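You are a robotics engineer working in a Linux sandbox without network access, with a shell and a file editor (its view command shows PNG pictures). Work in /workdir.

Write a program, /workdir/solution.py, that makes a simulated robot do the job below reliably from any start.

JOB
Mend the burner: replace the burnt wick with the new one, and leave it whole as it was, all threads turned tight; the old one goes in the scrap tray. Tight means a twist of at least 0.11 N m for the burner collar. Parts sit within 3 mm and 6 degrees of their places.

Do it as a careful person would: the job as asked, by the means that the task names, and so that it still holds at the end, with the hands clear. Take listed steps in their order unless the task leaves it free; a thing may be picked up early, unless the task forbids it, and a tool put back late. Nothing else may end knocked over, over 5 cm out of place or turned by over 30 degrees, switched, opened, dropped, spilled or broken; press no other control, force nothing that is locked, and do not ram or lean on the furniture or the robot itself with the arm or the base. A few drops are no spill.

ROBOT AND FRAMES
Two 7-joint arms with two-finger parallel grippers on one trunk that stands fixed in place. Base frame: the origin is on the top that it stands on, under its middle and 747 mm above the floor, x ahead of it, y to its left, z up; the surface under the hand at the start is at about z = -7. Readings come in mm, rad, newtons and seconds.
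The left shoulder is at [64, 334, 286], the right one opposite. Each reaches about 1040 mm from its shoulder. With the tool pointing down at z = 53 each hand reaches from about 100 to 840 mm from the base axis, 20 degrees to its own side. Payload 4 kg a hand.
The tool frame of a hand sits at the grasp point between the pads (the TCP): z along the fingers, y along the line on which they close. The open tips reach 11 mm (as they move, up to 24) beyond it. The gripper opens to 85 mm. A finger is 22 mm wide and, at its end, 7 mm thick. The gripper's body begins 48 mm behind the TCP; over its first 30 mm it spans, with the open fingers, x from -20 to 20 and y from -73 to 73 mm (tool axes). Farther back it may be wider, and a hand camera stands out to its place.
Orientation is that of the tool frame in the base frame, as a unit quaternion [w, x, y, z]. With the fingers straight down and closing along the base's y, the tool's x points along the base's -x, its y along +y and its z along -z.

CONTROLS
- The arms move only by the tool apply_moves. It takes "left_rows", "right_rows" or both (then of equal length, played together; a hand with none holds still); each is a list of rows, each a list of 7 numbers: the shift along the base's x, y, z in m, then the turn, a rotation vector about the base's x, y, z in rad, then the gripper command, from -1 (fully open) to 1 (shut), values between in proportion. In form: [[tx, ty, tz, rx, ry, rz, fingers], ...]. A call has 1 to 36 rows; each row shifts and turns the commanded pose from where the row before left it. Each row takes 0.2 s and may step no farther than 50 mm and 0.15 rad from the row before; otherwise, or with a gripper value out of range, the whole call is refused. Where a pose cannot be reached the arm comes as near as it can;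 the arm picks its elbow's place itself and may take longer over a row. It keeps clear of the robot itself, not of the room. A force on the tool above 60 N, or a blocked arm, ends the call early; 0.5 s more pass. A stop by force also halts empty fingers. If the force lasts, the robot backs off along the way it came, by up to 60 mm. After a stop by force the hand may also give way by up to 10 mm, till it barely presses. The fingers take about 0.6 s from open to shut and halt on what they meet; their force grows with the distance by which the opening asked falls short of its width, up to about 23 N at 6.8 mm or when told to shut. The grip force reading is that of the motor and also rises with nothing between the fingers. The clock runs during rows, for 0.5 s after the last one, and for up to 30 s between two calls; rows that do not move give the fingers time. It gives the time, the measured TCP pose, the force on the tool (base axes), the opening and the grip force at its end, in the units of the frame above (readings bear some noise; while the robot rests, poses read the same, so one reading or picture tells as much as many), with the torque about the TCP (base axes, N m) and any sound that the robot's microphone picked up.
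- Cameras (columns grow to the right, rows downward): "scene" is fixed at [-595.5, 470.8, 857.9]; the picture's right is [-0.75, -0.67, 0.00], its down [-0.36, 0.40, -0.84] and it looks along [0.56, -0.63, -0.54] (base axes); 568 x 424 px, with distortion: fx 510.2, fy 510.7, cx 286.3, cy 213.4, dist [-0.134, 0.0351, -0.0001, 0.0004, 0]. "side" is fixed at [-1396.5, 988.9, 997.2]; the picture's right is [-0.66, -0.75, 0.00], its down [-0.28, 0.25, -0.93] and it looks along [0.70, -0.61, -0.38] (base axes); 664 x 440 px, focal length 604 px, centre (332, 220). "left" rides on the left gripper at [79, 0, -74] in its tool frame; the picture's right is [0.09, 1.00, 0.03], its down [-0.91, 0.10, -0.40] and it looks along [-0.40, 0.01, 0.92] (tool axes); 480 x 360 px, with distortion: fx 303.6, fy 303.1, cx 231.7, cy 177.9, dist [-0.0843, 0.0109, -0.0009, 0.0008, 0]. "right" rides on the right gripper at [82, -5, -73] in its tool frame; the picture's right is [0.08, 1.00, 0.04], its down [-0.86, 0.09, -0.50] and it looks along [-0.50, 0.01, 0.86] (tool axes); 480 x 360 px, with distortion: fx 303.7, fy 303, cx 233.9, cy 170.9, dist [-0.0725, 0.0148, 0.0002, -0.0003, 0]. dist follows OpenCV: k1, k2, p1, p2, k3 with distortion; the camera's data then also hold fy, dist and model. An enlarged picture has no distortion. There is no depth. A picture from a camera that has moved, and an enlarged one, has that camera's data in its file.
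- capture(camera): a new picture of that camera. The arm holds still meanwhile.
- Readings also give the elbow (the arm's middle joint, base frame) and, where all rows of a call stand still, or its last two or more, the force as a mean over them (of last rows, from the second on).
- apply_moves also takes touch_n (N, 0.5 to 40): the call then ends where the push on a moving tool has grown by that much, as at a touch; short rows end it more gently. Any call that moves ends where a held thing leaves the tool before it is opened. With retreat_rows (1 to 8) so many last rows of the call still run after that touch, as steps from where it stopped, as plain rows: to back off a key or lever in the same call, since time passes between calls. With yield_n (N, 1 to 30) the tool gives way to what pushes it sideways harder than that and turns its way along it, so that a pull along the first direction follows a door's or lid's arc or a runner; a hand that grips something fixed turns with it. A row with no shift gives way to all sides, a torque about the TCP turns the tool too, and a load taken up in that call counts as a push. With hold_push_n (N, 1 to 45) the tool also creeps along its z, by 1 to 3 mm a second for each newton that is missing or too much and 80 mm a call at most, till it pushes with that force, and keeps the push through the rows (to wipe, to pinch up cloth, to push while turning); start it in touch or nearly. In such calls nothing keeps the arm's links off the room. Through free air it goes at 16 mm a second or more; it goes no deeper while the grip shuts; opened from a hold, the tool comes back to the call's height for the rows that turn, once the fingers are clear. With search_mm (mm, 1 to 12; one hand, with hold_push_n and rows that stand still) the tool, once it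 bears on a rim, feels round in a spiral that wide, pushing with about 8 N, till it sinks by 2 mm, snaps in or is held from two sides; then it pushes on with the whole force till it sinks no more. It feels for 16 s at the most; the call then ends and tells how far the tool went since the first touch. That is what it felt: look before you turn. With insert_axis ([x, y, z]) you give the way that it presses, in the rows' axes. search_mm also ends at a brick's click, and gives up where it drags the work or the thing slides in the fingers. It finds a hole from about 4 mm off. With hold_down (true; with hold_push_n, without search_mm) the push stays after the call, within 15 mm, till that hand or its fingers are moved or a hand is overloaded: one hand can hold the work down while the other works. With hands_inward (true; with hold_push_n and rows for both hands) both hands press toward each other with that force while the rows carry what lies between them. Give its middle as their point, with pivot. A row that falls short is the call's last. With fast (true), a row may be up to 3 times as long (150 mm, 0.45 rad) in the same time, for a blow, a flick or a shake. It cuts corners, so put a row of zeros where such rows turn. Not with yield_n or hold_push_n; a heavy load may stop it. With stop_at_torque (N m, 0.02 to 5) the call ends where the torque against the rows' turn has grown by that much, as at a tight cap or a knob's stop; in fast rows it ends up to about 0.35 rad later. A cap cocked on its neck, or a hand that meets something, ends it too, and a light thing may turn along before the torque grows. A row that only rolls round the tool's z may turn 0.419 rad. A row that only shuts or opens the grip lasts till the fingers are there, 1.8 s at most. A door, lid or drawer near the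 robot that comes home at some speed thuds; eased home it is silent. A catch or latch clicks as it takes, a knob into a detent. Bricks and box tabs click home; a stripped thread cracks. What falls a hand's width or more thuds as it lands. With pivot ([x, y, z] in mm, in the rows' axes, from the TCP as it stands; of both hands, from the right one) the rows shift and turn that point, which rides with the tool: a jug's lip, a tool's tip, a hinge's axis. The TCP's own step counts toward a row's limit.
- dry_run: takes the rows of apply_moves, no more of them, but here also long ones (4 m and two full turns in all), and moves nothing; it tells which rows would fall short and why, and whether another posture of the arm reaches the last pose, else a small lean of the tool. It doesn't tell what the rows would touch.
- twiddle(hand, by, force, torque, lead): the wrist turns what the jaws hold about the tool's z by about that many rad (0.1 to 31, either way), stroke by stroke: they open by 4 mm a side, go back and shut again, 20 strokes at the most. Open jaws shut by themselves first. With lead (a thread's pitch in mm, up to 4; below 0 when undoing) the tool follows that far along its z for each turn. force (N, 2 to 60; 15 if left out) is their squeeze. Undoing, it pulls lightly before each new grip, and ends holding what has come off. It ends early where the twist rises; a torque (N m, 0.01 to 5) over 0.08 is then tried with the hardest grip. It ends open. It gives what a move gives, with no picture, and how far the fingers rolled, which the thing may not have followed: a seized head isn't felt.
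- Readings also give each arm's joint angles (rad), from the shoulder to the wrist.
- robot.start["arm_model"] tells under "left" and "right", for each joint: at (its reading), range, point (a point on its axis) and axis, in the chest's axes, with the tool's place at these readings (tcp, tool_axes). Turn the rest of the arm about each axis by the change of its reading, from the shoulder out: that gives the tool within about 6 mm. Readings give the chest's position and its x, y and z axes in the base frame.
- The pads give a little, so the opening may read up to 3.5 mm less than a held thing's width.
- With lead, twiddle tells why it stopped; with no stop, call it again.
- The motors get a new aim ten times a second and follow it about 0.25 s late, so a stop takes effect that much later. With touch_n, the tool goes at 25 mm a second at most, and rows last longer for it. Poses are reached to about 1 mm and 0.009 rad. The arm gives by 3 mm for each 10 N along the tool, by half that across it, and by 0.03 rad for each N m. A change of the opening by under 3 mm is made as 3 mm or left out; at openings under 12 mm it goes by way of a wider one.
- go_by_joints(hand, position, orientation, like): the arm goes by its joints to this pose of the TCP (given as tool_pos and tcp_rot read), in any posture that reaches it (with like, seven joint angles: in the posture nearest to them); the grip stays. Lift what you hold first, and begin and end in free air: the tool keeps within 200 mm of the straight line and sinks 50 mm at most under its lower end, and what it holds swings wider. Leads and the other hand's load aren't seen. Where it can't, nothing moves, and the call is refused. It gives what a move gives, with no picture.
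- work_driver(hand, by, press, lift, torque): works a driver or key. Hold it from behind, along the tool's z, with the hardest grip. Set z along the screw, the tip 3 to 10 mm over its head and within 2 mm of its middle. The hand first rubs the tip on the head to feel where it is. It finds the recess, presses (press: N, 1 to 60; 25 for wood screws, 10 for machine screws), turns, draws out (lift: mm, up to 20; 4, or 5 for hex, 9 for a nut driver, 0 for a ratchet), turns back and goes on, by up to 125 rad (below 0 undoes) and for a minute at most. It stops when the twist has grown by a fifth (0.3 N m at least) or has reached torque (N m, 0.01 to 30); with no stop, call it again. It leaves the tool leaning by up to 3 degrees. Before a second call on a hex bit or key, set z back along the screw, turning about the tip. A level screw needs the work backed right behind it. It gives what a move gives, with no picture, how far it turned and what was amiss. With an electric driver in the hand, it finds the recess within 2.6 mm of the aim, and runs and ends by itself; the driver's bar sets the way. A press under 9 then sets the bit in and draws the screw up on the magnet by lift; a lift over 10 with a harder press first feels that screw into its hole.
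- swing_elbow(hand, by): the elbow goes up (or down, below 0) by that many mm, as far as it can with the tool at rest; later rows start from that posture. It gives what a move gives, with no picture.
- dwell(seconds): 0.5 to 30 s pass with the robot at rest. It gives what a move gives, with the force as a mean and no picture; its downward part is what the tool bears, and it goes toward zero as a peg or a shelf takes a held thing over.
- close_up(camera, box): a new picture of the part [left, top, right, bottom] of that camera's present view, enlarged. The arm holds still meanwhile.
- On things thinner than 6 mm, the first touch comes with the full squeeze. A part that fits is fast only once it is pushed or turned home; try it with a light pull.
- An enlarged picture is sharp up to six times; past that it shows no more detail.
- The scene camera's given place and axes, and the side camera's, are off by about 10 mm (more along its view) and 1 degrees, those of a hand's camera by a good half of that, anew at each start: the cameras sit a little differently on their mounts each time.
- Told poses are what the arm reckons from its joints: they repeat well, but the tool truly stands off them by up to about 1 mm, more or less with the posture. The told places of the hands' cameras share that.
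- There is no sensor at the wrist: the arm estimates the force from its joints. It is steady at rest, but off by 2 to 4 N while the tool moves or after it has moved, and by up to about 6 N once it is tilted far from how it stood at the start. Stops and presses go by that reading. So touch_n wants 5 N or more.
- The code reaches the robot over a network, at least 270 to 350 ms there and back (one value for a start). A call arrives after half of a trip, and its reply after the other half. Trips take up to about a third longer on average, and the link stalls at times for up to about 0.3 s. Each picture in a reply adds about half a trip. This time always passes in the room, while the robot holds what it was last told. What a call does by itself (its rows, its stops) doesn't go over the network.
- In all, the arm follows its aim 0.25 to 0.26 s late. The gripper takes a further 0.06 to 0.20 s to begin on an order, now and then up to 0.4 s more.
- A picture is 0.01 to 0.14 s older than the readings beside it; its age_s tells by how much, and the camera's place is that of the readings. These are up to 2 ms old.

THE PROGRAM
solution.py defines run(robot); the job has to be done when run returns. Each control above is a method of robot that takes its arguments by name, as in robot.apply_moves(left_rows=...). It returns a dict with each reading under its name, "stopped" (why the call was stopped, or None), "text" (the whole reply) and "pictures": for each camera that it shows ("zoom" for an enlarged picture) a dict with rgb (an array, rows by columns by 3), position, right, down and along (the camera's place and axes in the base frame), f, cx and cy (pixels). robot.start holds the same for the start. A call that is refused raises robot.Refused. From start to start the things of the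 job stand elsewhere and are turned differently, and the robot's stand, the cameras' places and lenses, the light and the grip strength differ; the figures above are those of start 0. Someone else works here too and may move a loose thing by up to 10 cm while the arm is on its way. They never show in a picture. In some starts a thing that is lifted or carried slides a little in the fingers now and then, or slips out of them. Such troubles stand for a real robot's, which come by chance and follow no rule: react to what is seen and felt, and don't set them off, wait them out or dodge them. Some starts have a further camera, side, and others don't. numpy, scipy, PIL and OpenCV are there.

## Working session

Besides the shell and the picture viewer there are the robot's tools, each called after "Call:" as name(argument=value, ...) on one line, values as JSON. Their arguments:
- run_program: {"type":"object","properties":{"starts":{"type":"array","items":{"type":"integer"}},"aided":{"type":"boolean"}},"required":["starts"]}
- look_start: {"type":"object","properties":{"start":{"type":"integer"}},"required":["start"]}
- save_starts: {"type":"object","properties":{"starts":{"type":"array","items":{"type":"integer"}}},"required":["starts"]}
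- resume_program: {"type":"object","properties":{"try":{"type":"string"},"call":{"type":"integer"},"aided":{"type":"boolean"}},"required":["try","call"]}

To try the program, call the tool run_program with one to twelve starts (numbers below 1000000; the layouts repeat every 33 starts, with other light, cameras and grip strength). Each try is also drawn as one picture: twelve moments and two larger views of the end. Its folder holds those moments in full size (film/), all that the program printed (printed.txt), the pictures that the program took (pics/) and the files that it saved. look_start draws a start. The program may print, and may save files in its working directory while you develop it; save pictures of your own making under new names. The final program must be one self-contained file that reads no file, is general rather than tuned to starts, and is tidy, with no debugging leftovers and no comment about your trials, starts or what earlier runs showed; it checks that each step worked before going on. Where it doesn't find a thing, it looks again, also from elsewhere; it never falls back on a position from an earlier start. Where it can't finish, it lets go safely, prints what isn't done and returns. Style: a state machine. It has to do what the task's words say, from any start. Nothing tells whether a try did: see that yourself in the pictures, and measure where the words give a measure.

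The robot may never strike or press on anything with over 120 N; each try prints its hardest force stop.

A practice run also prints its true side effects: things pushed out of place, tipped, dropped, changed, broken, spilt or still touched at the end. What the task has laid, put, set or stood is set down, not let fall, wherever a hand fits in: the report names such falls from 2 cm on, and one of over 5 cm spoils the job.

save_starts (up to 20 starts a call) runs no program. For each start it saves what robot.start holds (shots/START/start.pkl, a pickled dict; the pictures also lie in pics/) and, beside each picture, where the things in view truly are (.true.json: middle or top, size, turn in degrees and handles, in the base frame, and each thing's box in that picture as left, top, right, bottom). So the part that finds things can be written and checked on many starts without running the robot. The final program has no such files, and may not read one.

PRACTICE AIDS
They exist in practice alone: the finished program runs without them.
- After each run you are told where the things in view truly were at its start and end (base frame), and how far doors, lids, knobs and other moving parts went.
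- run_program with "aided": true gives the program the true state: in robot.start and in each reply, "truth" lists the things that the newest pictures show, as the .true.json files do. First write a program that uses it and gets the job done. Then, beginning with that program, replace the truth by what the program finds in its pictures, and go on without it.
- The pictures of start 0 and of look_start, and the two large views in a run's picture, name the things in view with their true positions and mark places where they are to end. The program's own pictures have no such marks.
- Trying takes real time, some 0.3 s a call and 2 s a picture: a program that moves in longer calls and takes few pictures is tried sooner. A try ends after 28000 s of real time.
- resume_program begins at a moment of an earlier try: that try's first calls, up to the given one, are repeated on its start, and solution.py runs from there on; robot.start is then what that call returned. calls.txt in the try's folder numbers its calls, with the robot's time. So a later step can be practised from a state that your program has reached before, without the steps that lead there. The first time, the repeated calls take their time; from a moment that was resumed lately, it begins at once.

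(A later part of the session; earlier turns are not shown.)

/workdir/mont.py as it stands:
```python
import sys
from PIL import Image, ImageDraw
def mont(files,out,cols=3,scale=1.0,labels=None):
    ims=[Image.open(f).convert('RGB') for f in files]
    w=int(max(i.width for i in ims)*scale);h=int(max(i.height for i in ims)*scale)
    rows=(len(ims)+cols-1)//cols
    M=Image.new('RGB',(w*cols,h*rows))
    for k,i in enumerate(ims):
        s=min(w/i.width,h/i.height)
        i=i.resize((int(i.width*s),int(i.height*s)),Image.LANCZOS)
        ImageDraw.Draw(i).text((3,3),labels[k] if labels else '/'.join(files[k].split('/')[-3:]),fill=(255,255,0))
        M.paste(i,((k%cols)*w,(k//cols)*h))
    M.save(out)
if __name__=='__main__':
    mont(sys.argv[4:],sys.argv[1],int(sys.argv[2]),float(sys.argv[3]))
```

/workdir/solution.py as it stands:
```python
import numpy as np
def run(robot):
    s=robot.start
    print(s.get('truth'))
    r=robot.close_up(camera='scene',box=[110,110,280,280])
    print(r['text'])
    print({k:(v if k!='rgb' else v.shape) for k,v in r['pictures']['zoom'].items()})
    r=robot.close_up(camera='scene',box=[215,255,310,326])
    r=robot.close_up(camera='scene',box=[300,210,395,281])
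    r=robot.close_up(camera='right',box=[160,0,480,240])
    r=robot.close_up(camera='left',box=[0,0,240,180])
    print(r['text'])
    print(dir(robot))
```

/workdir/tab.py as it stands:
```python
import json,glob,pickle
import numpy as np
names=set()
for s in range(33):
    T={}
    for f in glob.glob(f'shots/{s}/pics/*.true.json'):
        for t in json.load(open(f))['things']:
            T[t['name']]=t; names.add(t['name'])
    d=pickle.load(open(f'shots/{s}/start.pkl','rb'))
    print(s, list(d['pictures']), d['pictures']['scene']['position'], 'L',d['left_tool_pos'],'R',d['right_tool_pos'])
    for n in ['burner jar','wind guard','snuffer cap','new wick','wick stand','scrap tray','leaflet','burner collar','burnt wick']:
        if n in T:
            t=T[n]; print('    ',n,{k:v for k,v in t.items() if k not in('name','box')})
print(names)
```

```bash
cd /workdir; sed -i 's/for s in range(33):/import sys\nfor s in map(int,sys.argv[1:]):/' tab.py; python3 tab.py 33 66 35 46 79 54 | sed 's/\.0//g; s/foot_top_z/z/; s/'"'"'//g' | grep -v -e guard -e 'cap' -e collar -e burnt; python3 mont.py pics/m1.png 3 1 shots/{13,46,54}/pics/000_scene.png shots/{13,46,54}/pics/000_side.png; pip list 2>/dev/null | head -40
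```

```text
33 [scene, right, left, side] [-377.3  -19.7  886.1] L [456.9, -48.9, 366] R [420.4, -530.2, 320.2]
     burner jar {centre: [45, -189, 28], size: [60, 60, 70], yaw: -104, tilt: 0, z: [-7, 63]}
     new wick {centre: [-9, -544, 2], size: [22, 22, 86], yaw: 118, tilt: 82, z: [-14, 19]}
     wick stand {centre: [140, -491, 14], size: [113, 62, 41], yaw: -121, tilt: 0, z: [-7, 35]}
     scrap tray {top: [193, -90, -3], size: [131, 108], yaw: -104}
     leaflet {centre: [435, -317, 131], size: [434, 199, 274], yaw: -77, tilt: 0, z: [-7, 268]}
66 [scene, right, left, side] [-717.   713.4 1166.3] L [458.3, -29.2, 366.3] R [459, -596.4, 256.8]
     burner jar {centre: [45, -189, 28], size: [60, 60, 70], yaw: -104, tilt: 0, z: [-7, 63]}
     new wick {centre: [-9, -544, 2], size: [22, 22, 86], yaw: 118, tilt: 82, z: [-14, 19]}
     wick stand {centre: [140, -491, 14], size: [113, 62, 41], yaw: -121, tilt: 0, z: [-7, 35]}
     scrap tray {top: [193, -90, -3], size: [131, 108], yaw: -104}
     leaflet {centre: [435, -317, 131], size: [434, 199, 274], yaw: -77, tilt: 0, z: [-7, 268]}
35 [scene, right, left, side] [  800.8 -1032.1   774.4] L [459.2, -10.9, 364.9] R [465.7, -482.9, 337.7]
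     burner jar {centre: [563, -587, 27], size: [57, 57, 67], yaw: -58, tilt: 0, z: [-6, 61]}
     new wick {centre: [455, -500, 2], size: [21, 21, 82], yaw: -172, tilt: 82, z: [-13, 18]}
     wick stand {centre: [617, -710, 14], size: [108, 59, 39], yaw: -106, tilt: 0, z: [-6, 33]}
     scrap tray {centre: [411, -346, 7], size: [146, 118, 27], yaw: -46, tilt: 0, z: [-6, 21]}
     leaflet {centre: [764, -398, 135], size: [446, 204, 282], yaw: -41, tilt: 0, z: [-6, 276]}
46 [scene, right, left, side] [-67.9 198.5 845.8] L [456.9, -45.7, 370.1] R [463.1, -594, 261.1]
79 [scene, right, left, side] [-276.5  387.8 1054.4] L [452, -82, 324.1] R [388.3, -501.1, 344.9]
54 [scene, right, left, side] [ 758.7 -174.8  864. ] L [455.5, 479, 361.4] R [369.4, 72.5, 348]
     burner jar {centre: [177, 200, 31], size: [54, 54, 63], yaw: 56, tilt: 0, z: [0, 63]}
     new wick {centre: [171, 69, 8], size: [20, 20, 77], yaw: -170, tilt: 82, z: [-7, 23]}
     scrap tray {top: [107, -126, 4], size: [134, 98], yaw: 115}
```

View /workdir/pics/m1.png

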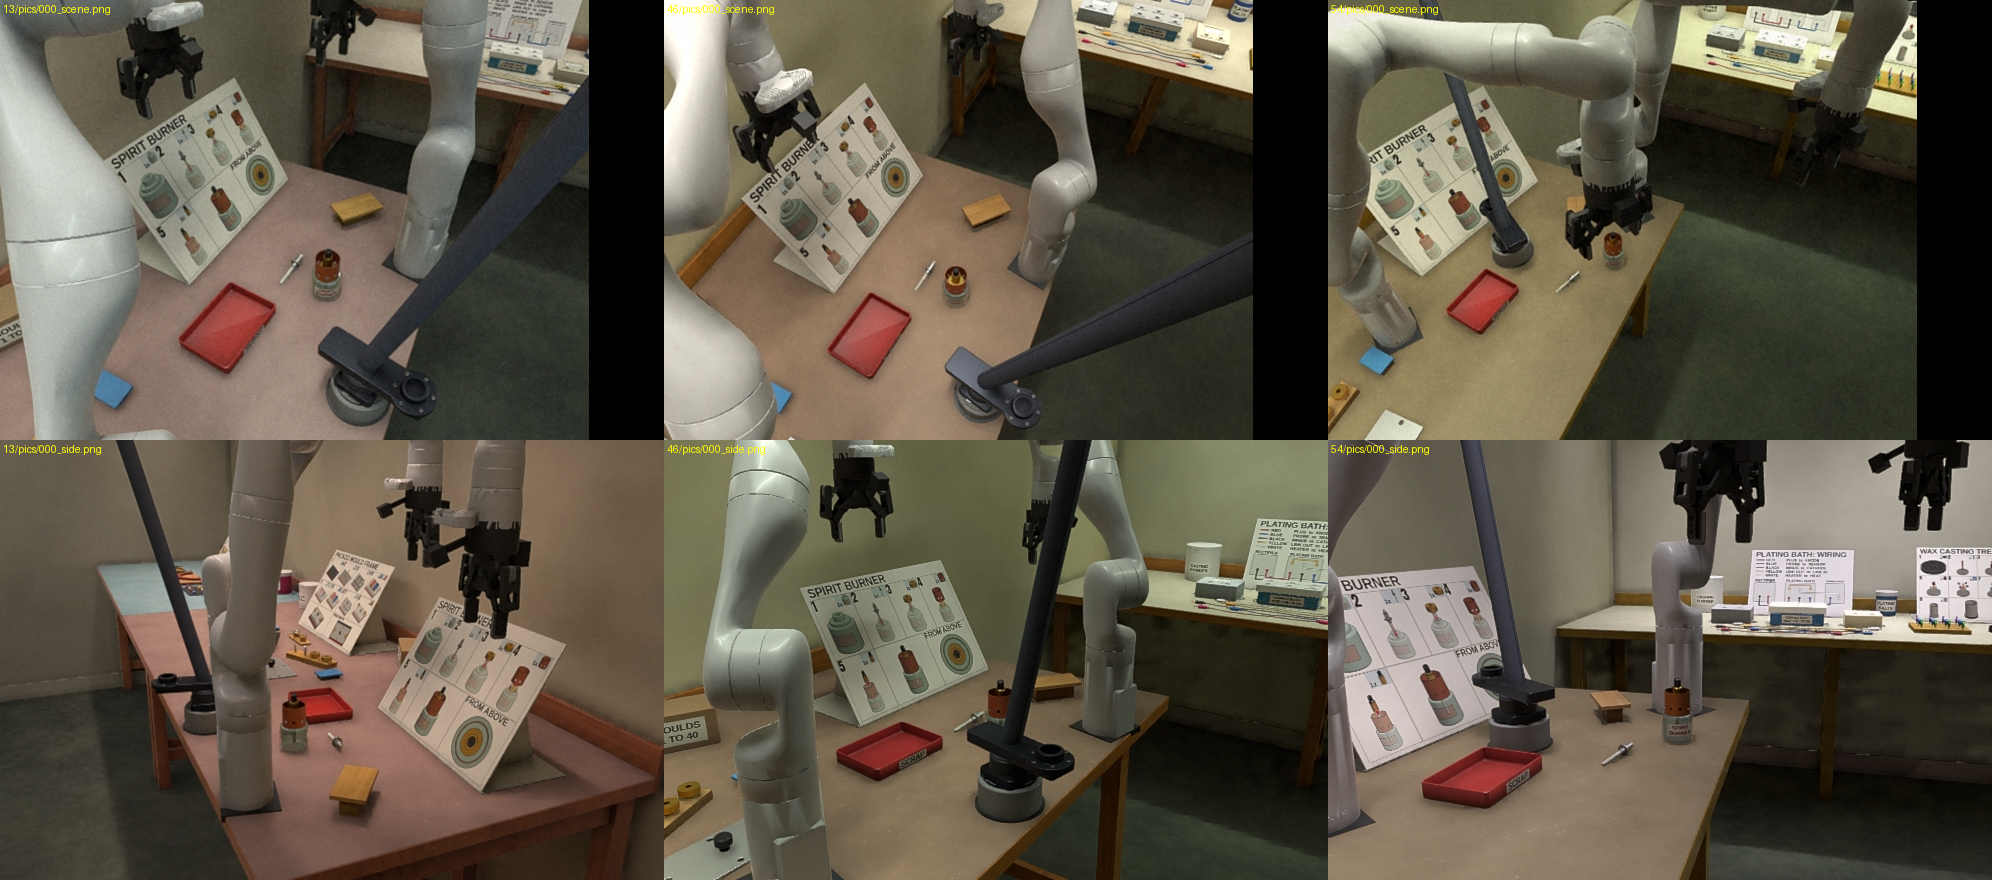

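```bash
mkdir -p /workdir/dev; cd /workdir; cat > dev/lib0.py <<'E'
import numpy as np, cv2, pickle
from scipy.spatial.transform import Rotation as Rot
np.set_printoptions(precision=2,suppress=True,linewidth=200)
def q2R(q): return Rot.from_quat([q[1],q[2],q[3],q[0]]).as_matrix()
def rv(v): return Rot.from_rotvec(v).as_matrix()
def down(yaw):
    c,s=np.cos(yaw),np.sin(yaw)
    return np.array([[c,s,0],[s,-c,0],[0,0,-1.]])
def project(pic,P):
    P=np.atleast_2d(P)-pic['position']
    z=P@pic['along'];x=P@pic['right']/z;y=P@pic['down']/z
    if 'dist' in pic:
        k1,k2,p1,p2,k3=pic['dist'];r=x*x+y*y;k=1+k1*r+k2*r*r
        x,y=x*k+2*p1*x*y+p2*(r+2*x*x),y*k+p1*(r+2*y*y)+2*p2*x*y
    return np.c_[pic['f']*x+pic['cx'],pic.get('fy',pic['f'])*y+pic['cy']]
class B:
    def __init__(s,robot):
        s.r=robot;s.last=dict(robot.start);s.g={h:1-2*s.last[h+'_finger_gap']/85.2 for h in('left','right')}
        s.g={h:max(-1,v) for h,v in s.g.items()}
        s.T={};s.pics={};s.take(robot.start);s.n=0
    def take(s,r):
        s.last.update(r)
        for t in r.get('truth') or []: s.T[t['name']]=t
        s.pics.update(r.get('pictures') or {})
        return r
    def pose(s,h): return np.array(s.last[h+'_tool_pos']),q2R(s.last[h+'_tcp_rot'])
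    def rep(s,h,tag=''):
        l=s.last
        print(tag,'t',l['time'],'p',l[h+'_tool_pos'],'q',l[h+'_tcp_rot'],'F',l[h+'_contact_force'],'T',l[h+'_ft_torque'],'gap',l[h+'_finger_gap'],l[h+'_gripper_force'],'j',np.round(l[h+'_joint angles'],2),'stop',l['stopped'])
    def rows(s,h,rows,**k):
        return s.take(s.r.apply_moves(**{h+'_rows':[[float(x) for x in r] for r in rows]},**k))
    def go(s,h,p,R=None,step=40,ang=0.13,tag='go',**k):
        p0,R0=s.pose(h)
        d=np.array(p)-p0; w=np.zeros(3) if R is None else Rot.from_matrix(R@R0.T).as_rotvec()
        n=int(max(1,np.ceil(np.linalg.norm(d)/step),np.ceil(np.linalg.norm(w)/ang)))
        rows=[[*(d/n/1000),*(w/n),s.g[h]]]*n
        while rows:
            r=s.rows(h,rows[:36],**k);rows=rows[36:]
            if r['stopped']:break
        s.rep(h,f'{tag} {np.round(p,1)}');return r
    def grip(s,h,gap,n=1):
        s.g[h]=float(np.clip(1-2*gap/85,-1,1))
        r=s.rows(h,[[0]*6+[s.g[h]]]*n);s.rep(h,f'grip {gap}');return r
    def cap(s,c): return s.take(s.r.capture(camera=c))['pictures'][c]
    def zoom(s,c,P,mm,fresh=False):
        pic=s.cap(c) if fresh else s.pics[c]
        u,v=project(pic,P)[0];z=(np.array(P)-pic['position'])@pic['along']
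        H,W=pic['rgb'].shape[:2]
        hh=min(max(mm/2*pic['f']/z,H/12),H/2);hw=hh*W/H
        u=np.clip(u,hw,W-hw);v=np.clip(v,hh,H-hh)
        return s.take(s.r.close_up(camera=c,box=[int(u-hw),int(v-hh),int(u+hw),int(v+hh)]))['pictures']['zoom']
    def truth(s,*names):
        for n in names or ('burner jar','burner collar','burnt wick','new wick','wind guard','snuffer cap'):
            t=s.T.get(n)
            if t: print('   truth',n,t['centre'],'yaw',t['yaw'],'tilt',t['tilt'],t['foot_top_z'])
E
cat > dev/e1.py <<'E'
def run(robot):
    b=B(robot);h='right'
    J=b.T['burner jar'];c=np.array(J['centre'][:2]);z0=J['foot_top_z'][0];S=J['size'][0]/60
    R=down(np.pi*0.85)
    r=b.go(h,[*c,z0+200],R)
    print(r['text']);print([k for k in r],list(r['pictures']))
    b.zoom('scene',[*c,z0+300],330)
    b.cap(h)
    b.zoom(h,[*c,z0+70],150)
    b.grip(h,35)
    b.go(h,[*c,z0+120.5*S+12],R,step=20)
    b.cap(h);b.zoom('scene',[*c,z0+90],150)
    b.grip(h,0)
    b.zoom('scene',[*c,z0+90],150)
    b.go(h,[*c,z0+120.5*S+17],R,step=5)
    b.go(h,[*c,z0+120.5*S+62],R,step=10)
    b.cap(h);b.zoom('scene',[*c,z0+120],150);b.truth()
    pc=c+[-90,-70]
    b.go(h,[*pc,z0+120.5*S+62],R,step=20)
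    b.go(h,[*pc,z0+45.5*S+22],R,step=20)
    r=b.go(h,[*pc,z0+45.5*S+8],R,step=2,touch_n=5)
    print(r['text'])
    b.grip(h,35)
    b.go(h,[*pc,z0+170],R)
    b.grip(h,75)
    b.go(h,[*c,z0+170],R)
    b.cap(h)
    b.go(h,[*c,z0+97*S+0],R,step=20)
    b.grip(h,50*S-4)
    b.cap(h);b.zoom('scene',[*c,z0+90],150)
    b.go(h,[*c,z0+97*S+5],R,step=5)
    b.go(h,[*c,z0+97*S+70],R,step=10)
    b.zoom('scene',[*c,z0+60],130);b.truth()
    pg=c+[-40,-120]
    b.go(h,[*pg,z0+97*S+70],R,step=20)
    b.go(h,[*pg,z0+43*S+10],R,step=20)
    b.go(h,[*pg,z0+43*S-4],R,step=2,touch_n=5)
    b.grip(h,75)
    b.go(h,[*pg,z0+160],R)
    b.go(h,[*c,z0+150],R)
    b.cap(h);b.zoom(h,[*c,z0+60],110);b.truth()
    print(robot.dry_run(right_rows=[[0.3,0,0,0,0,0,0],[-0.7,0.2,0,0,0,0,0],[0,0,0,0,0,3,0]]))
E
cat dev/lib0.py dev/e1.py > solution.py
```

```text
(no output)
```

Call:
run_program(starts=[2], aided=true)

```text
start 2: the program ran to its end; ended at 50 s after 38 calls; force stops 0; side effects: none; picture: runs/006_start2/film.png
truly, at the start (base frame, mm): burner jar middle [563.0, -587.0, 27.0], turned -58.0 degrees; new wick middle [455.0, -500.0, 2.0], turned -172.0 degrees; wind guard middle [563.0, -587.0, 66.0], turned -58.0 degrees; snuffer cap middle [563.0, -587.0, 87.0], turned -58.0 degrees; burner collar middle [563.0, -587.0, 59.0], turned -58.0 degrees; burnt wick middle [563.0, -587.0, 47.0], turned -58.0 degrees; scrap tray top [411.0, -346.0, -2.0], turned -46.0 degrees; thumb nut middle [357.0, -23.0, 19.0], turned -34.0 degrees; rubber pad middle [416.0, -105.0, 10.0], turned -28.0 degrees; wick stand middle [617.0, -710.0, 14.0], turned -106.0 degrees; wooden block middle [416.0, -105.0, 0.0], turned -28.0 degrees; mould carton middle [518.0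, 96.0, 28.0], turned -56.0 degrees; thumb nut middle [315.0, 5.0, 19.0], turned -34.0 degrees; guide pin middle [280.0, 29.0, 19.0], turned -34.0 degrees; pin block middle [302.0, 14.0, 2.0], turned -34.0 degrees; scrap tray middle [411.0, -346.0, 7.0], turned -46.0 degrees
truly, at the end (base frame, mm): burner jar middle [563.0, -586.0, 27.0], turned -58.0 degrees; new wick middle [455.0, -500.0, 2.0], turned -172.0 degrees; wind guard middle [524.0, -707.0, 15.0], turned -52.0 degrees; snuffer cap middle [474.0, -656.0, 16.0], turned -58.0 degrees; burner collar middle [563.0, -586.0, 59.0], turned -58.0 degrees; burnt wick middle [563.0, -586.0, 47.0], turned -58.0 degrees; scrap tray top [411.0, -346.0, -2.0], turned -46.0 degrees; wick stand middle [617.0, -710.0, 14.0], turned -106.0 degrees; leaflet middle [764.0, -398.0, 135.0], turned -41.0 degrees; scrap tray middle [411.0, -346.0, 7.0], turned -46.0 degrees; thumb nut middle [357.0, -23.0, 19.0], turned -34.0 degrees; rubber pad middle [416.0, -105.0, 10.0], turned -28.0 degrees; wooden block middle [416.0, -105.0, 0.0], turned -28.0 degrees; mould carton middle [518.0, 96.0, 28.0], turned -56.0 degrees; thumb nut middle [315.0, 5.0, 19.0], turned -34.0 degrees; guide pin middle [280.0, 29.0, 19.0], turned -34.0 degrees
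 turned by [-0.052, 0.262, 0.0] rad about the base axes)', 'right hand would fall short': 'row 1, 2, 3 (row 1: joint 7 at its end (1 is at the shoulder); short by 145.0 mm and 0.0 rad; no clear posture reaches the last pose from here; it does with the tool turned by [-0.052, 0.262, 0.0] rad about the base axes)', 'truth': [{'name': 'burner jar', 'centre': [563.0, -586.0, 27.0], 'size': [57.0, 57.0, 67.0], 'yaw': -58.0, 'tilt': 0, 'foot_top_z': [-6.0, 61.0]}, {'name': 'new wick', 'centre': [455.0, -500.0, 2.0], 'size': [21.0, 21.0, 82.0], 'yaw': -172.0, 'tilt': 82, 'foot_top_z': [-13.0, 18.0]}, {'name': 'wind guard', 'centre': [524.0, -707.0, 15.0], 'size': [48.0, 48.0, 41.0], 'yaw': -52.0, 'tilt': 0, 'foot_top_z': [-6.0, 35.0]}, {'name': 'snuffer cap', 'centre': [474.0, -656.0, 16.0], 'size': [18.0, 18.0, 43.0], 'yaw': -58.0, 'tilt': 0, 'foot_top_z': [-6.0, 37.0]}, {'name': 'burner collar', 'centre': [563.0, -586.0, 59.0], 'size': [31.0, 31.0, 14.0], 'yaw': -58.0, 'tilt': 0, 'foot_top_z': [52.0, 66.0]}, {'name': 'burnt wick', 'centre': [563.0, -586.0, 47.0], 'size': [21.0, 21.0, 82.0], 'yaw': -58.0, 'tilt': 0, 'foot_top_z': [6.0, 87.0]}, {'name': 'scrap tray', 'top': [411.0, -346.0, -2.0], 'size': [136.0, 107.0], 'yaw': -46.0}, {'name': 'wick stand', 'centre': [617.0, -710.0, 14.0], 'size': [108.0, 59.0, 39.0], 'yaw': -106.0, 'tilt': 0, 'foot_top_z': [-6.0, 33.0]}, {'name': 'leaflet', 'centre': [764.0, -398.0, 135.0], 'size': [446.0, 204.0, 282.0], 'yaw': -41.0, 'tilt': 0, 'foot_top_z': [-6.0, 276.0]}, {'name': 'scrap tray', 'centre': [411.0, -346.0, 7.0], 'size': [146.0, 118.0, 27.0], 'yaw': -46.0, 'tilt': 0, 'foot_top_z': [-6.0, 21.0]}, {'name': 'thumb nut', 'centre': [357.0, -23.0, 19.0], 'size': [31.0, 31.0, 16.0], 'yaw': -34.0, 'tilt': 0, 'foot_top_z': [11.0, 27.0]},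 {'name': 'rubber pad', 'centre': [416.0, -105.0, 10.0], 'size': [49.0, 76.0, 7.0], 'yaw': -28.0, 'tilt': 0, 'foot_top_z': [6.0, 13.0]}, {'name': 'wooden block', 'centre': [416.0, -105.0, 0.0], 'size': [31.0, 57.0, 12.0], 'yaw': -28.0, 'tilt': 0, 'foot_top_z': [-6.0, 6.0]}, {'name': 'mould carton', 'centre': [518.0, 96.0, 28.0], 'size': [126.0, 93.0, 68.0], 'yaw': -56.0, 'tilt': 0, 'foot_top_z': [-6.0, 62.0]}, {'name': 'thumb nut', 'centre': [315.0, 5.0, 19.0], 'size': [31.0, 31.0, 16.0], 'yaw': -34.0, 'tilt': 0, 'foot_top_z': [11.0, 27.0]}, {'name': 'guide pin', 'centre': [280.0, 29.0, 19.0], 'size': [8.0, 8.0, 42.0], 'yaw': -34.0, 'tilt': 0, 'foot_top_z': [-2.0, 40.0]}], 'pictures': {}}
```

```bash
cd /workdir; cut -c1-420 runs/006_start2/printed.txt | head -70; ls runs/006_start2/pics/*.png | xargs -n1 basename | tr '\n' ' '; python3 mont.py pics/m1.png 4 0.9 $(ls runs/006_start2/pics/*.png | grep -v 000_)
```

```text
go [ 563. -587.  194.] t 1.7 p [563.6, -586.9, 193.7] q [-0.003, 0.233, 0.973, 0.001] F [0.5, 1.5, -0.1] T [-0.35, 0.04, 0.22] gap 85.1 0.0 j [-0.22  0.72  0.49  1.23 -0.33  1.27 -2.91] stop None
time: 1.7
left_tool_pos: [455.9, -57.9, 365.4]
left_tcp_rot: [0.0, 0.0, 1.0, 0.0]
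left_contact_force: [-0.1, 0.3, -0.1]
left_ft_torque: [-0.06, -0.02, -0.02]
left_finger_gap: 85.1
left_gripper_force: 0.0
left_joint angles: [0.754, 0.618, -0.047, 0.806, 0.028, 1.717, 2.354]
left_elbow: [240.8, 166.9, 628.9]
right_tool_pos: [563.6, -586.9, 193.7]
right_tcp_rot: [-0.003, 0.233, 0.973, 0.001]
right_contact_force: [0.5, 1.5, -0.1]
right_ft_torque: [-0.35, 0.04, 0.22]
right_finger_gap: 85.1
right_gripper_force: 0.0
right_joint angles: [-0.225, 0.724, 0.487, 1.225, -0.33, 1.272, -2.908]
right_elbow: [332.9, -399.1, 599.0]
right joints allow a turn about the tool's z of: [0.524, -6.283]
chest position: [-0.0, 0.0, 285.9]
chest axes: [[1.0, 0.0, 0.0], [0.0, 1.0, 0.0], [0.0, 0.0, 1.0]]
['stopped', 'text', 'time', 'left_tool_pos', 'left_tcp_rot', 'left_contact_force', 'left_ft_torque', 'left_finger_gap', 'left_gripper_force', 'left_joint angles', 'left_elbow', 'right_tool_pos', 'right_tcp_rot', 'right_contact_force', 'right_ft_torque', 'right_finger_gap', 'right_gripper_force', 'right_joint angles', 'right_elbow', "right joints allow a turn about the tool's z of", 'chest position', 'chest axes', 'tr
grip 35 t 4.4 p [563.2, -586.6, 193.7] q [0.0, 0.233, 0.972, 0.002] F [1.1, 1.4, -0.5] T [-0.37, 0.13, 0.28] gap 34.8 0.0 j [-0.22  0.72  0.48  1.23 -0.33  1.26 -2.91] stop None
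go [ 563.  -587.   120.5] t 6.0 p [562.2, -587.3, 120.8] q [0.0, 0.233, 0.972, -0.002] F [0.0, 1.7, 0.4] T [-0.38, 0.05, 0.15] gap 34.8 0.1 j [-0.22  0.8   0.47  1.34 -0.37  1.09 -2.87] stop None
grip 0 t 8.2 p [562.3, -587.2, 121.0] q [0.0, 0.233, 0.972, -0.003] F [-0.1, 1.6, 0.6] T [-0.37, 0.03, 0.16] gap 12.3 24.6 j [-0.22  0.8   0.47  1.34 -0.37  1.09 -2.87] stop None
go [ 563.  -587.   125.5] t 9.7 p [563.2, -587.6, 125.2] q [-0.001, 0.234, 0.972, 0.002] F [-1.6, 0.3, 0.2] T [-0.29, -0.27, 0.0] gap 12.3 25.0 j [-0.23  0.8   0.47  1.33 -0.37  1.11 -2.87] stop None
go [ 563.  -587.   170.5] t 11.4 p [562.7, -587.2, 171.8] q [0.0, 0.234, 0.972, 0.002] F [-0.3, -0.4, -1.9] T [-0.09, 0.05, -0.11] gap 12.3 24.7 j [-0.23  0.74  0.48  1.27 -0.34  1.21 -2.9 ] stop None
   truth burner jar [563.0, -587.0, 27.0] yaw -58.0 tilt 0 [-6.0, 61.0]
   truth burner collar [563.0, -587.0, 59.0] yaw -58.0 tilt 0 [52.0, 66.0]
   truth burnt wick [563.0, -587.0, 47.0] yaw -58.0 tilt 0 [6.0, 87.0]
   truth new wick [455.0, -500.0, 2.0] yaw -172.0 tilt 82 [-13.0, 18.0]
   truth wind guard [563.0, -587.0, 66.0] yaw -58.0 tilt 0 [45.0, 86.0]
   truth snuffer cap [563.0, -587.0, 138.0] yaw -58.0 tilt 1 [116.0, 159.0]
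go [ 473.  -657.   170.5] t 14.3 p [472.6, -656.8, 169.8] q [0.001, 0.233, 0.972, -0.002] F [0.0, 2.2, -1.8] T [-0.33, 0.23, 0.36] gap 12.3 24.8 j [-0.38  0.66  0.5   1.44 -0.33  1.12 -2.68] stop None
go [ 473.  -657.    59.2] t 16.3 p [473.5, -656.6, 58.9] q [0.001, 0.233, 0.972, -0.002] F [-0.9, 0.9, -2.1] T [-0.37, -0.19, 0.12] gap 12.3 24.7 j [-0.42  0.81  0.43  1.55 -0.4   0.86 -2.62] stop None
go [ 473.  -657.    45.2] t 18.5 p [473.1, -656.7, 49.6] q [0.0, 0.233, 0.972, 0.002] F [-2.1, 0.5, 1.3] T [-0.21, -0.09, 0.24] gap 12.3 24.9 j [-0.43  0.83  0.42  1.55 -0.41  0.85 -2.61] stop stopped in row 7 (right hand): the force on the tool changed by as much as was asked; the commanded pose now lies on the row's line, as far along as the tool got
time: 18.5
left_tool_pos: [455.9, -57.9, 365.3]
left_tcp_rot: [0.0, 0.0, 1.0, 0.0]
left_contact_force: [-0.1, 0.3, -0.1]
left_ft_torque: [-0.05, -0.03, -0.01]
left_finger_gap: 85.1
left_gripper_force: 0.1
left_joint angles: [0.752, 0.618, -0.047, 0.806, 0.028, 1.717, 2.354]
left_elbow: [241.0, 167.0, 628.9]
right_tool_pos: [473.1, -656.7, 49.6]
right_tcp_rot: [0.0, 0.233, 0.972, 0.002]
right_contact_force: [-2.1, 0.5, 1.3]
right_ft_torque: [-0.21, -0.09, 0.24]
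right_finger_gap: 12.3
right_gripper_force: 24.9
right_joint angles: [-0.426, 0.827, 0.419, 1.553, -0.414, 0.852, -2.611]
right_elbow: [341.0, -464.0, 568.8]
right joints allow a turn about the tool's z of: [0.873, -6.283]
chest position: [-0.0, 0.0, 285.9]
chest axes: [[1.0, 0.0, 0.0], [0.0, 1.0, 0.0], [0.0, 0.0, 1.0]]
stopped in row 7 (right hand): the force on the tool changed by as much as was asked; the commanded pose now lies on the row's line, as far along as the tool got
grip 35 t 19.7 p [473.2, -656.7, 49.5] q [0.0, 0.233, 0.972, 0.002] F [-2.0, 0.5, 1.0] T [-0.2, -0.1, 0.24] gap 35.1 0.1 j [-0.43  0.83  0.42  1.55 -0.41  0.85 -2.61] stop None
go [ 473. -657.  164.] t 21.8 p [473.4, -657.5, 163.5] q [-0.003, 0.233, 0.972, 0.0] F [0.9, -0.4, -1.4] T [-0.13, 0.18, 0.14] gap 35.1 0.1 j [-0.38  0.67  0.5   1.44 -0.34  1.12 -2.67] stop None
grip 75 t 23.9 p [473.2, -657.3, 164.6] q [-0.003, 0.233, 0.972, 0.0] F [0.2, -0.4, -0.5] T [-0.24, 0.1, 0.09] gap 75.2 0.0 j [-0.38  0.67  0.5   1.44 -0.34  1.12 -2.67] stop None
go [ 563. -587.  164.] t 26.1 p [561.7, -587.8, 164.3] q [0.002, 0.233, 0.973, -0.001] F [-0.6, 0.1, -1.4] T [-0.27, -0.13, 0.14] gap 75.2 0.0 j [-0.22  0.74  0.48  1.3  -0.35  1.18 -2.89] stop None
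go [ 563.  -587.    86.1] t 28.8 p [564.5, -586.5, 85.7] q [0.0, 0.236, 0.972, -0.002] F [0.9, -0.5, -0.7] T [-0.36, -0.01, 0.08] gap 75.2 0.2 j [-0.22  0.85  0.46  1.37 -0.4   1.02 -2.86] stop None
grip 43.5 t 30.4 p [564.1, -586.7, 85.9] q [0.0, 0.236, 0.972, -0.001] F [0.4, -0.6, -1.1] T [-0.25, -0.02, 0.03] gap 48.8 19.5 j [-0.22  0.85  0.46  1.37 -0.4   1.02 -2.86] stop None
go [ 563.  -587.    91.1] t 32.5 p [562.9, -586.7, 91.1] q [0.0, 0.233, 0.973, 0.002] F [0.7, 0.1, -0.8] T [-0.35, 0.14, -0.05] gap 48.8 18.7 j [-0.23  0.84  0.46  1.37 -0.4   1.03 -2.85] stop None
go [ 563.  -587.   156.1] t 35.5 p [562.9, -586.7, 155.3] q [-0.001, 0.233, 0.973, 0.001] F [0.1, 0.0, -1.1] T [-0.2, -0.08, 0.02] gap 48.8 18.9 j [-0.22  0.76  0.5   1.3  -0.37  1.18 -2.88] stop None
   truth burner jar [563.0, -586.0, 27.0] yaw -58.0 tilt 0 [-6.0, 61.0]
   truth burner collar [563.0, -586.0, 59.0] yaw -58.0 tilt 0 [52.0, 66.0]
   truth burnt wick [563.0, -586.0, 47.0] yaw -58.0 tilt 0 [6.0, 87.0]
   truth new wick [455.0, -500.0, 2.0] yaw -172.0 tilt 82 [-13.0, 18.0]
   truth wind guard [562.0, -586.0, 136.0] yaw -57.0 tilt 0 [115.0, 157.0]
000_left.png 000_right.png 000_scene.png 000_side.png 002_zoom.png 003_right.png 004_zoom.png 008_right.png 009_zoom.png 011_zoom.png 015_right.png 016_zoom.png 026_right.png 030_right.png 031_zoom.png 035_zoom.png 044_right.png 045_zoom.png 
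```

View /workdir/pics/m1.png

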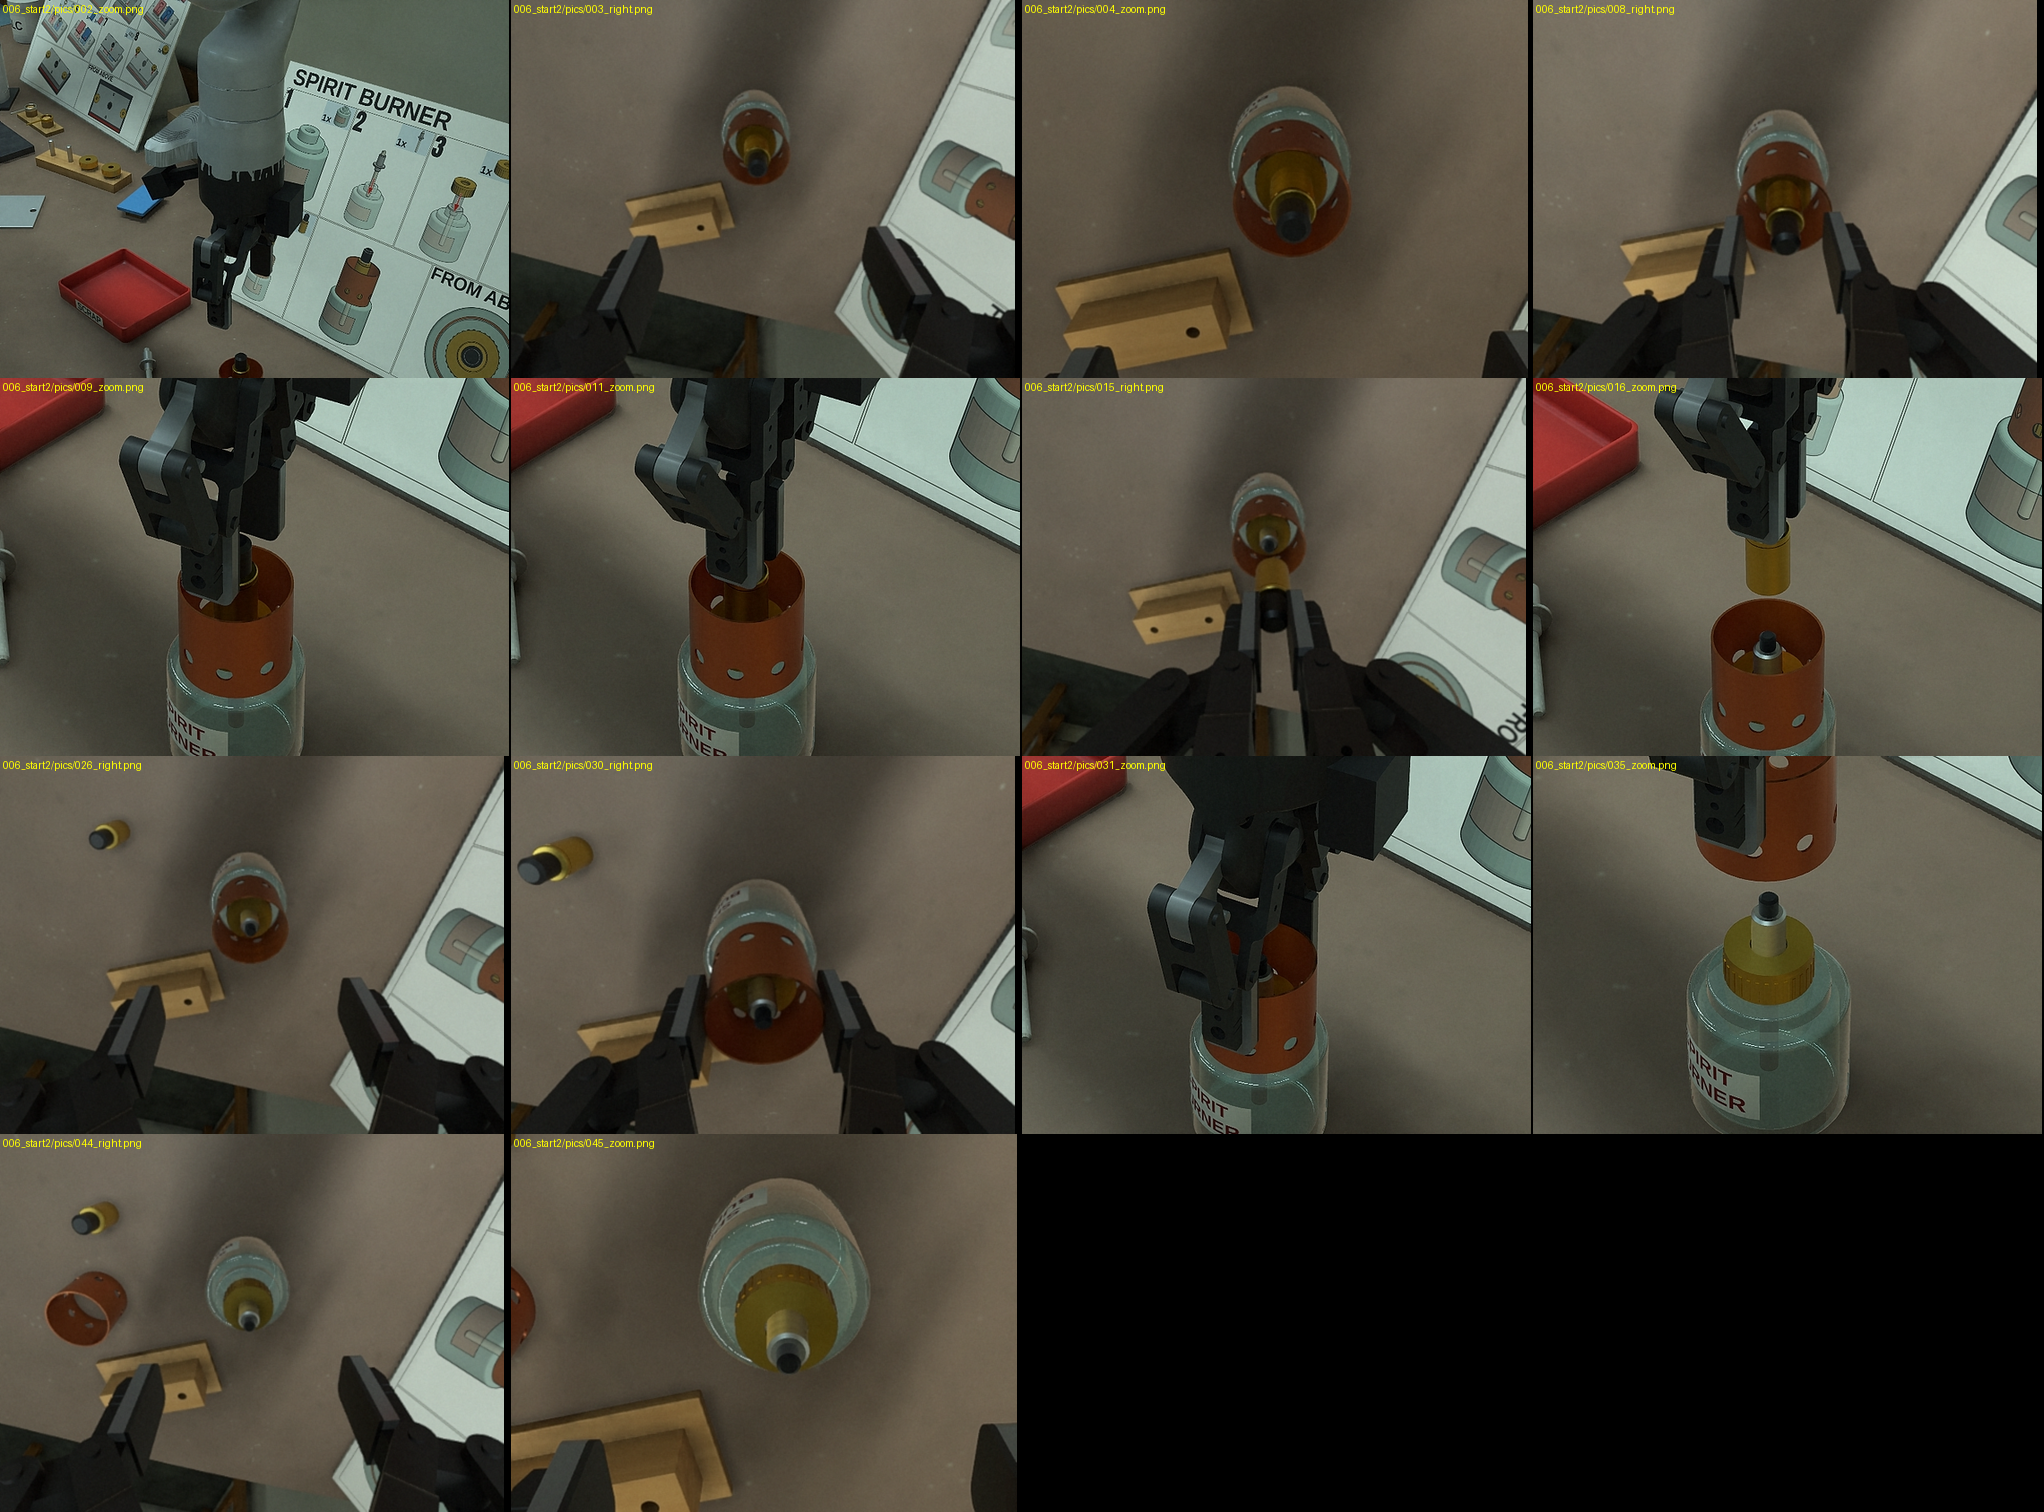

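```bash
cd /workdir; tail -5 runs/006_start2/calls.txt; cat > dev/e2.py <<'E'
def last(r): print('   >>',[l for l in r['text'].split('\n') if not l.startswith(('left_','right_','chest','time'))], [k for k in r if not k.startswith(('left_','right_','chest','time'))])
def run(robot):
    b=B(robot);h='right'
    b.cap(h)
    J=b.T['burner jar'];c=np.array(J['centre'][:2]);z0=J['foot_top_z'][0];S=J['size'][0]/60
    R=down(np.pi*1.15)
    b.grip(h,45)
    b.go(h,[*c,z0+150],R)
    b.go(h,[*c,z0+61.5*S+23],R,step=20)
    b.grip(h,0);b.truth('burner jar','burner collar')
    b.zoom('scene',[*c,z0+60],130)
    for i in range(3):
        r=b.rows(h,[[0,0,0,0,0,0.05,1]]*2);b.rep(h,'free turn');b.truth('burner jar','burner collar')
    for i in range(3):
        r=b.rows(h,[[0,0,0,0,0,-0.05,1]]*2);b.rep(h,'free turn back');b.truth('burner jar','burner collar')
    for F in (10,15,20):
        r=b.rows(h,[[0,0,0,0,0,0,1]]*5+[[0,0,0,0,0,0.05,1]]*6,hold_push_n=F);b.rep(h,f'push {F}');last(r);b.truth('burner jar','burner collar')
    b.zoom('scene',[*c,z0+60],130);b.truth('burner jar','burner collar')
E
cat dev/lib0.py dev/e2.py > solution.py
```

```text
34 47.1 s apply_moves
35 48.7 s apply_moves
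36 49.0 s capture
37 49.4 s close_up
38 49.9 s dry_run
```

Call:
resume_program(try="runs/006_start2", call=36, aided=true)

```text
start 2: the program crashed; ended at 57 s after 5 calls; force stops 0; side effects: lamp collar is still touched; picture: runs/007_start2/film.png
truly, at the start (base frame, mm): burner jar middle [563.0, -587.0, 27.0], turned -58.0 degrees; new wick middle [455.0, -500.0, 2.0], turned -172.0 degrees; wind guard middle [563.0, -587.0, 66.0], turned -58.0 degrees; snuffer cap middle [563.0, -587.0, 87.0], turned -58.0 degrees; burner collar middle [563.0, -587.0, 59.0], turned -58.0 degrees; burnt wick middle [563.0, -587.0, 47.0], turned -58.0 degrees; scrap tray top [411.0, -346.0, -2.0], turned -46.0 degrees; thumb nut middle [357.0, -23.0, 19.0], turned -34.0 degrees; rubber pad middle [416.0, -105.0, 10.0], turned -28.0 degrees; wick stand middle [617.0, -710.0, 14.0], turned -106.0 degrees; wooden block middle [416.0, -105.0, 0.0], turned -28.0 degrees; mould carton middle [518.0, 96.0, 28.0], turned -56.0 degrees; thumb nut middle [315.0, 5.0, 19.0], turned -34.0 degrees; guide pin middle [280.0, 29.0, 19.0], turned -34.0 degrees; pin block middle [302.0, 14.0, 2.0], turned -34.0 degrees; scrap tray middle [411.0, -346.0, 7.0], turned -46.0 degrees
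truly, at the end (base frame, mm): burner jar middle [563.0, -585.0, 27.0], turned -58.0 degrees; new wick middle [455.0, -500.0, 2.0], turned -172.0 degrees; wind guard middle [524.0, -707.0, 15.0], turned -52.0 degrees; snuffer cap middle [474.0, -656.0, 16.0], turned -58.0 degrees; burner collar middle [563.0, -585.0, 59.0], turned -58.0 degrees; burnt wick middle [563.0, -585.0, 47.0], turned -58.0 degrees; scrap tray top [411.0, -346.0, -2.0], turned -46.0 degrees; wick stand middle [617.0, -710.0, 14.0], turned -106.0 degrees; leaflet middle [764.0, -398.0, 135.0], turned -41.0 degrees; scrap tray middle [411.0, -346.0, 7.0], turned -46.0 degrees; thumb nut middle [357.0, -23.0, 19.0], turned -34.0 degrees; rubber pad middle [416.0, -105.0, 10.0], turned -28.0 degrees; wooden block middle [416.0, -105.0, 0.0], turned -28.0 degrees; mould carton middle [518.0, 96.0, 28.0], turned -56.0 degrees; thumb nut middle [315.0, 5.0, 19.0], turned -34.0 degrees; guide pin middle [280.0, 29.0, 19.0], turned -34.0 degrees
grip 45 t 51.5 p [562.2, -586.4, 144.7] q [0.0, 0.233, 0.973, 0.0] F [-0.7, 0.1, -2.0] T [-0.22, -0.14, 0.12] gap 45.6 0.0 j [-0.22  0.77  0.48  1.31 -0.36  1.14 -2.88] stop None
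go [ 563. -586.  144.] t 53.9 p [563.9, -586.6, 144.2] q [0.0, -0.234, 0.972, 0.001] F [0.7, 1.5, -0.3] T [-0.42, -0.04, 0.04] gap 45.6 0.1 j [-0.33  0.75  0.26  1.3  -0.2   1.12 -2.05] stop None
go [ 563.  -586.    75.4] t 55.5 p [562.5, -585.8, 75.2] q [0.0, -0.233, 0.973, 0.002] F [1.0, -0.9, -2.4] T [-0.05, 0.07, 0.07] gap 45.6 0.0 j [-0.35  0.83  0.23  1.38 -0.21  0.96 -2.04] stop None
grip 0 t 57.2 p [562.6, -585.6, 75.3] q [0.0, -0.233, 0.973, 0.002] F [1.1, -1.5, -2.3] T [-0.02, 0.06, 0.1] gap 31.2 25.0 j [-0.35  0.83  0.23  1.38 -0.21  0.96 -2.04] stop None
   truth burner jar [563.0, -585.0, 27.0] yaw -58.0 tilt 0 [-6.0, 61.0]
   truth burner collar [563.0, -585.0, 59.0] yaw -58.0 tilt 0 [52.0, 66.0]
Traceback (most recent call last):
  File "solution.py", line 66, in run
    b.zoom('scene',[*c,z0+60],130)
    ~~~~~~^^^^^^^^^^^^^^^^^^^^^^^^
  File "solution.py", line 46, in zoom
    pic=s.cap(c) if fresh else s.pics[c]
                               ~~~~~~^^^
KeyError: 'scene'
```

```bash
cd /workdir; d=$(ls -d runs/*|tail -1); echo $d; cut -c1-400 $d/printed.txt
```

```text
runs/007_start2
grip 45 t 51.5 p [562.2, -586.4, 144.7] q [0.0, 0.233, 0.973, 0.0] F [-0.7, 0.1, -2.0] T [-0.22, -0.14, 0.12] gap 45.6 0.0 j [-0.22  0.77  0.48  1.31 -0.36  1.14 -2.88] stop None
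go [ 563. -586.  144.] t 53.9 p [563.9, -586.6, 144.2] q [0.0, -0.234, 0.972, 0.001] F [0.7, 1.5, -0.3] T [-0.42, -0.04, 0.04] gap 45.6 0.1 j [-0.33  0.75  0.26  1.3  -0.2   1.12 -2.05] stop None
go [ 563.  -586.    75.4] t 55.5 p [562.5, -585.8, 75.2] q [0.0, -0.233, 0.973, 0.002] F [1.0, -0.9, -2.4] T [-0.05, 0.07, 0.07] gap 45.6 0.0 j [-0.35  0.83  0.23  1.38 -0.21  0.96 -2.04] stop None
grip 0 t 57.2 p [562.6, -585.6, 75.3] q [0.0, -0.233, 0.973, 0.002] F [1.1, -1.5, -2.3] T [-0.02, 0.06, 0.1] gap 31.2 25.0 j [-0.35  0.83  0.23  1.38 -0.21  0.96 -2.04] stop None
   truth burner jar [563.0, -585.0, 27.0] yaw -58.0 tilt 0 [-6.0, 61.0]
   truth burner collar [563.0, -585.0, 59.0] yaw -58.0 tilt 0 [52.0, 66.0]
Traceback (most recent call last):
  File "solution.py", line 66, in run
    b.zoom('scene',[*c,z0+60],130)
    ~~~~~~^^^^^^^^^^^^^^^^^^^^^^^^
  File "solution.py", line 46, in zoom
    pic=s.cap(c) if fresh else s.pics[c]
                               ~~~~~~^^^
KeyError: 'scene'
```

```bash
cd /workdir; sed -i "s/pic=s.cap(c) if fresh else s.pics\[c\]/pic=s.cap(c) if fresh or c not in s.pics else s.pics[c]/" dev/lib0.py
cat >> dev/lib0.py <<'E'
import builtins
def print(*a):
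    with open('log.txt','a') as f: builtins.print(*a,file=f)
E
cat dev/lib0.py dev/e2.py > solution.py
```

```text
(no output)
```

Call:
resume_program(try="runs/006_start2", call=36, aided=true)

```text
start 2: the program ran to its end; ended at 75 s after 17 calls; force stops 0; side effects: lamp jar is still touched; lamp collar is still touched; lamp collar was turned back after it was tightened; picture: runs/008_start2/film.png
truly, at the start (base frame, mm): burner jar middle [563.0, -587.0, 27.0], turned -58.0 degrees; new wick middle [455.0, -500.0, 2.0], turned -172.0 degrees; wind guard middle [563.0, -587.0, 66.0], turned -58.0 degrees; snuffer cap middle [563.0, -587.0, 87.0], turned -58.0 degrees; burner collar middle [563.0, -587.0, 59.0], turned -58.0 degrees; burnt wick middle [563.0, -587.0, 47.0], turned -58.0 degrees; scrap tray top [411.0, -346.0, -2.0], turned -46.0 degrees; thumb nut middle [357.0, -23.0, 19.0], turned -34.0 degrees; rubber pad middle [416.0, -105.0, 10.0], turned -28.0 degrees; wick stand middle [617.0, -710.0, 14.0], turned -106.0 degrees; wooden block middle [416.0, -105.0, 0.0], turned -28.0 degrees; mould carton middle [518.0, 96.0, 28.0], turned -56.0 degrees; thumb nut middle [315.0, 5.0, 19.0], turned -34.0 degrees; guide pin middle [280.0, 29.0, 19.0], turned -34.0 degrees; pin block middle [302.0, 14.0, 2.0], turned -34.0 degrees; scrap tray middle [411.0, -346.0, 7.0], turned -46.0 degrees
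truly, at the end (base frame, mm): burner jar middle [568.0, -586.0, 27.0], turned -43.0 degrees; new wick middle [455.0, -500.0, 2.0], turned -172.0 degrees; wind guard middle [524.0, -707.0, 15.0], turned -52.0 degrees; snuffer cap middle [474.0, -656.0, 16.0], turned -58.0 degrees; burner collar middle [568.0, -586.0, 59.0], turned -11.0 degrees; burnt wick middle [568.0, -586.0, 47.0], turned -43.0 degrees; scrap tray top [411.0, -346.0, -2.0], turned -46.0 degrees; wick stand middle [617.0, -710.0, 14.0], turned -106.0 degrees; leaflet middle [764.0, -398.0, 135.0], turned -41.0 degrees; scrap tray middle [411.0, -346.0, 7.0], turned -46.0 degrees; thumb nut middle [357.0, -23.0, 19.0], turned -34.0 degrees; rubber pad middle [416.0, -105.0, 10.0], turned -28.0 degrees; wooden block middle [416.0, -105.0, 0.0], turned -28.0 degrees; mould carton middle [518.0, 96.0, 28.0], turned -56.0 degrees; thumb nut middle [315.0, 5.0, 19.0], turned -34.0 degrees; guide pin middle [280.0, 29.0, 19.0], turned -34.0 degrees
```

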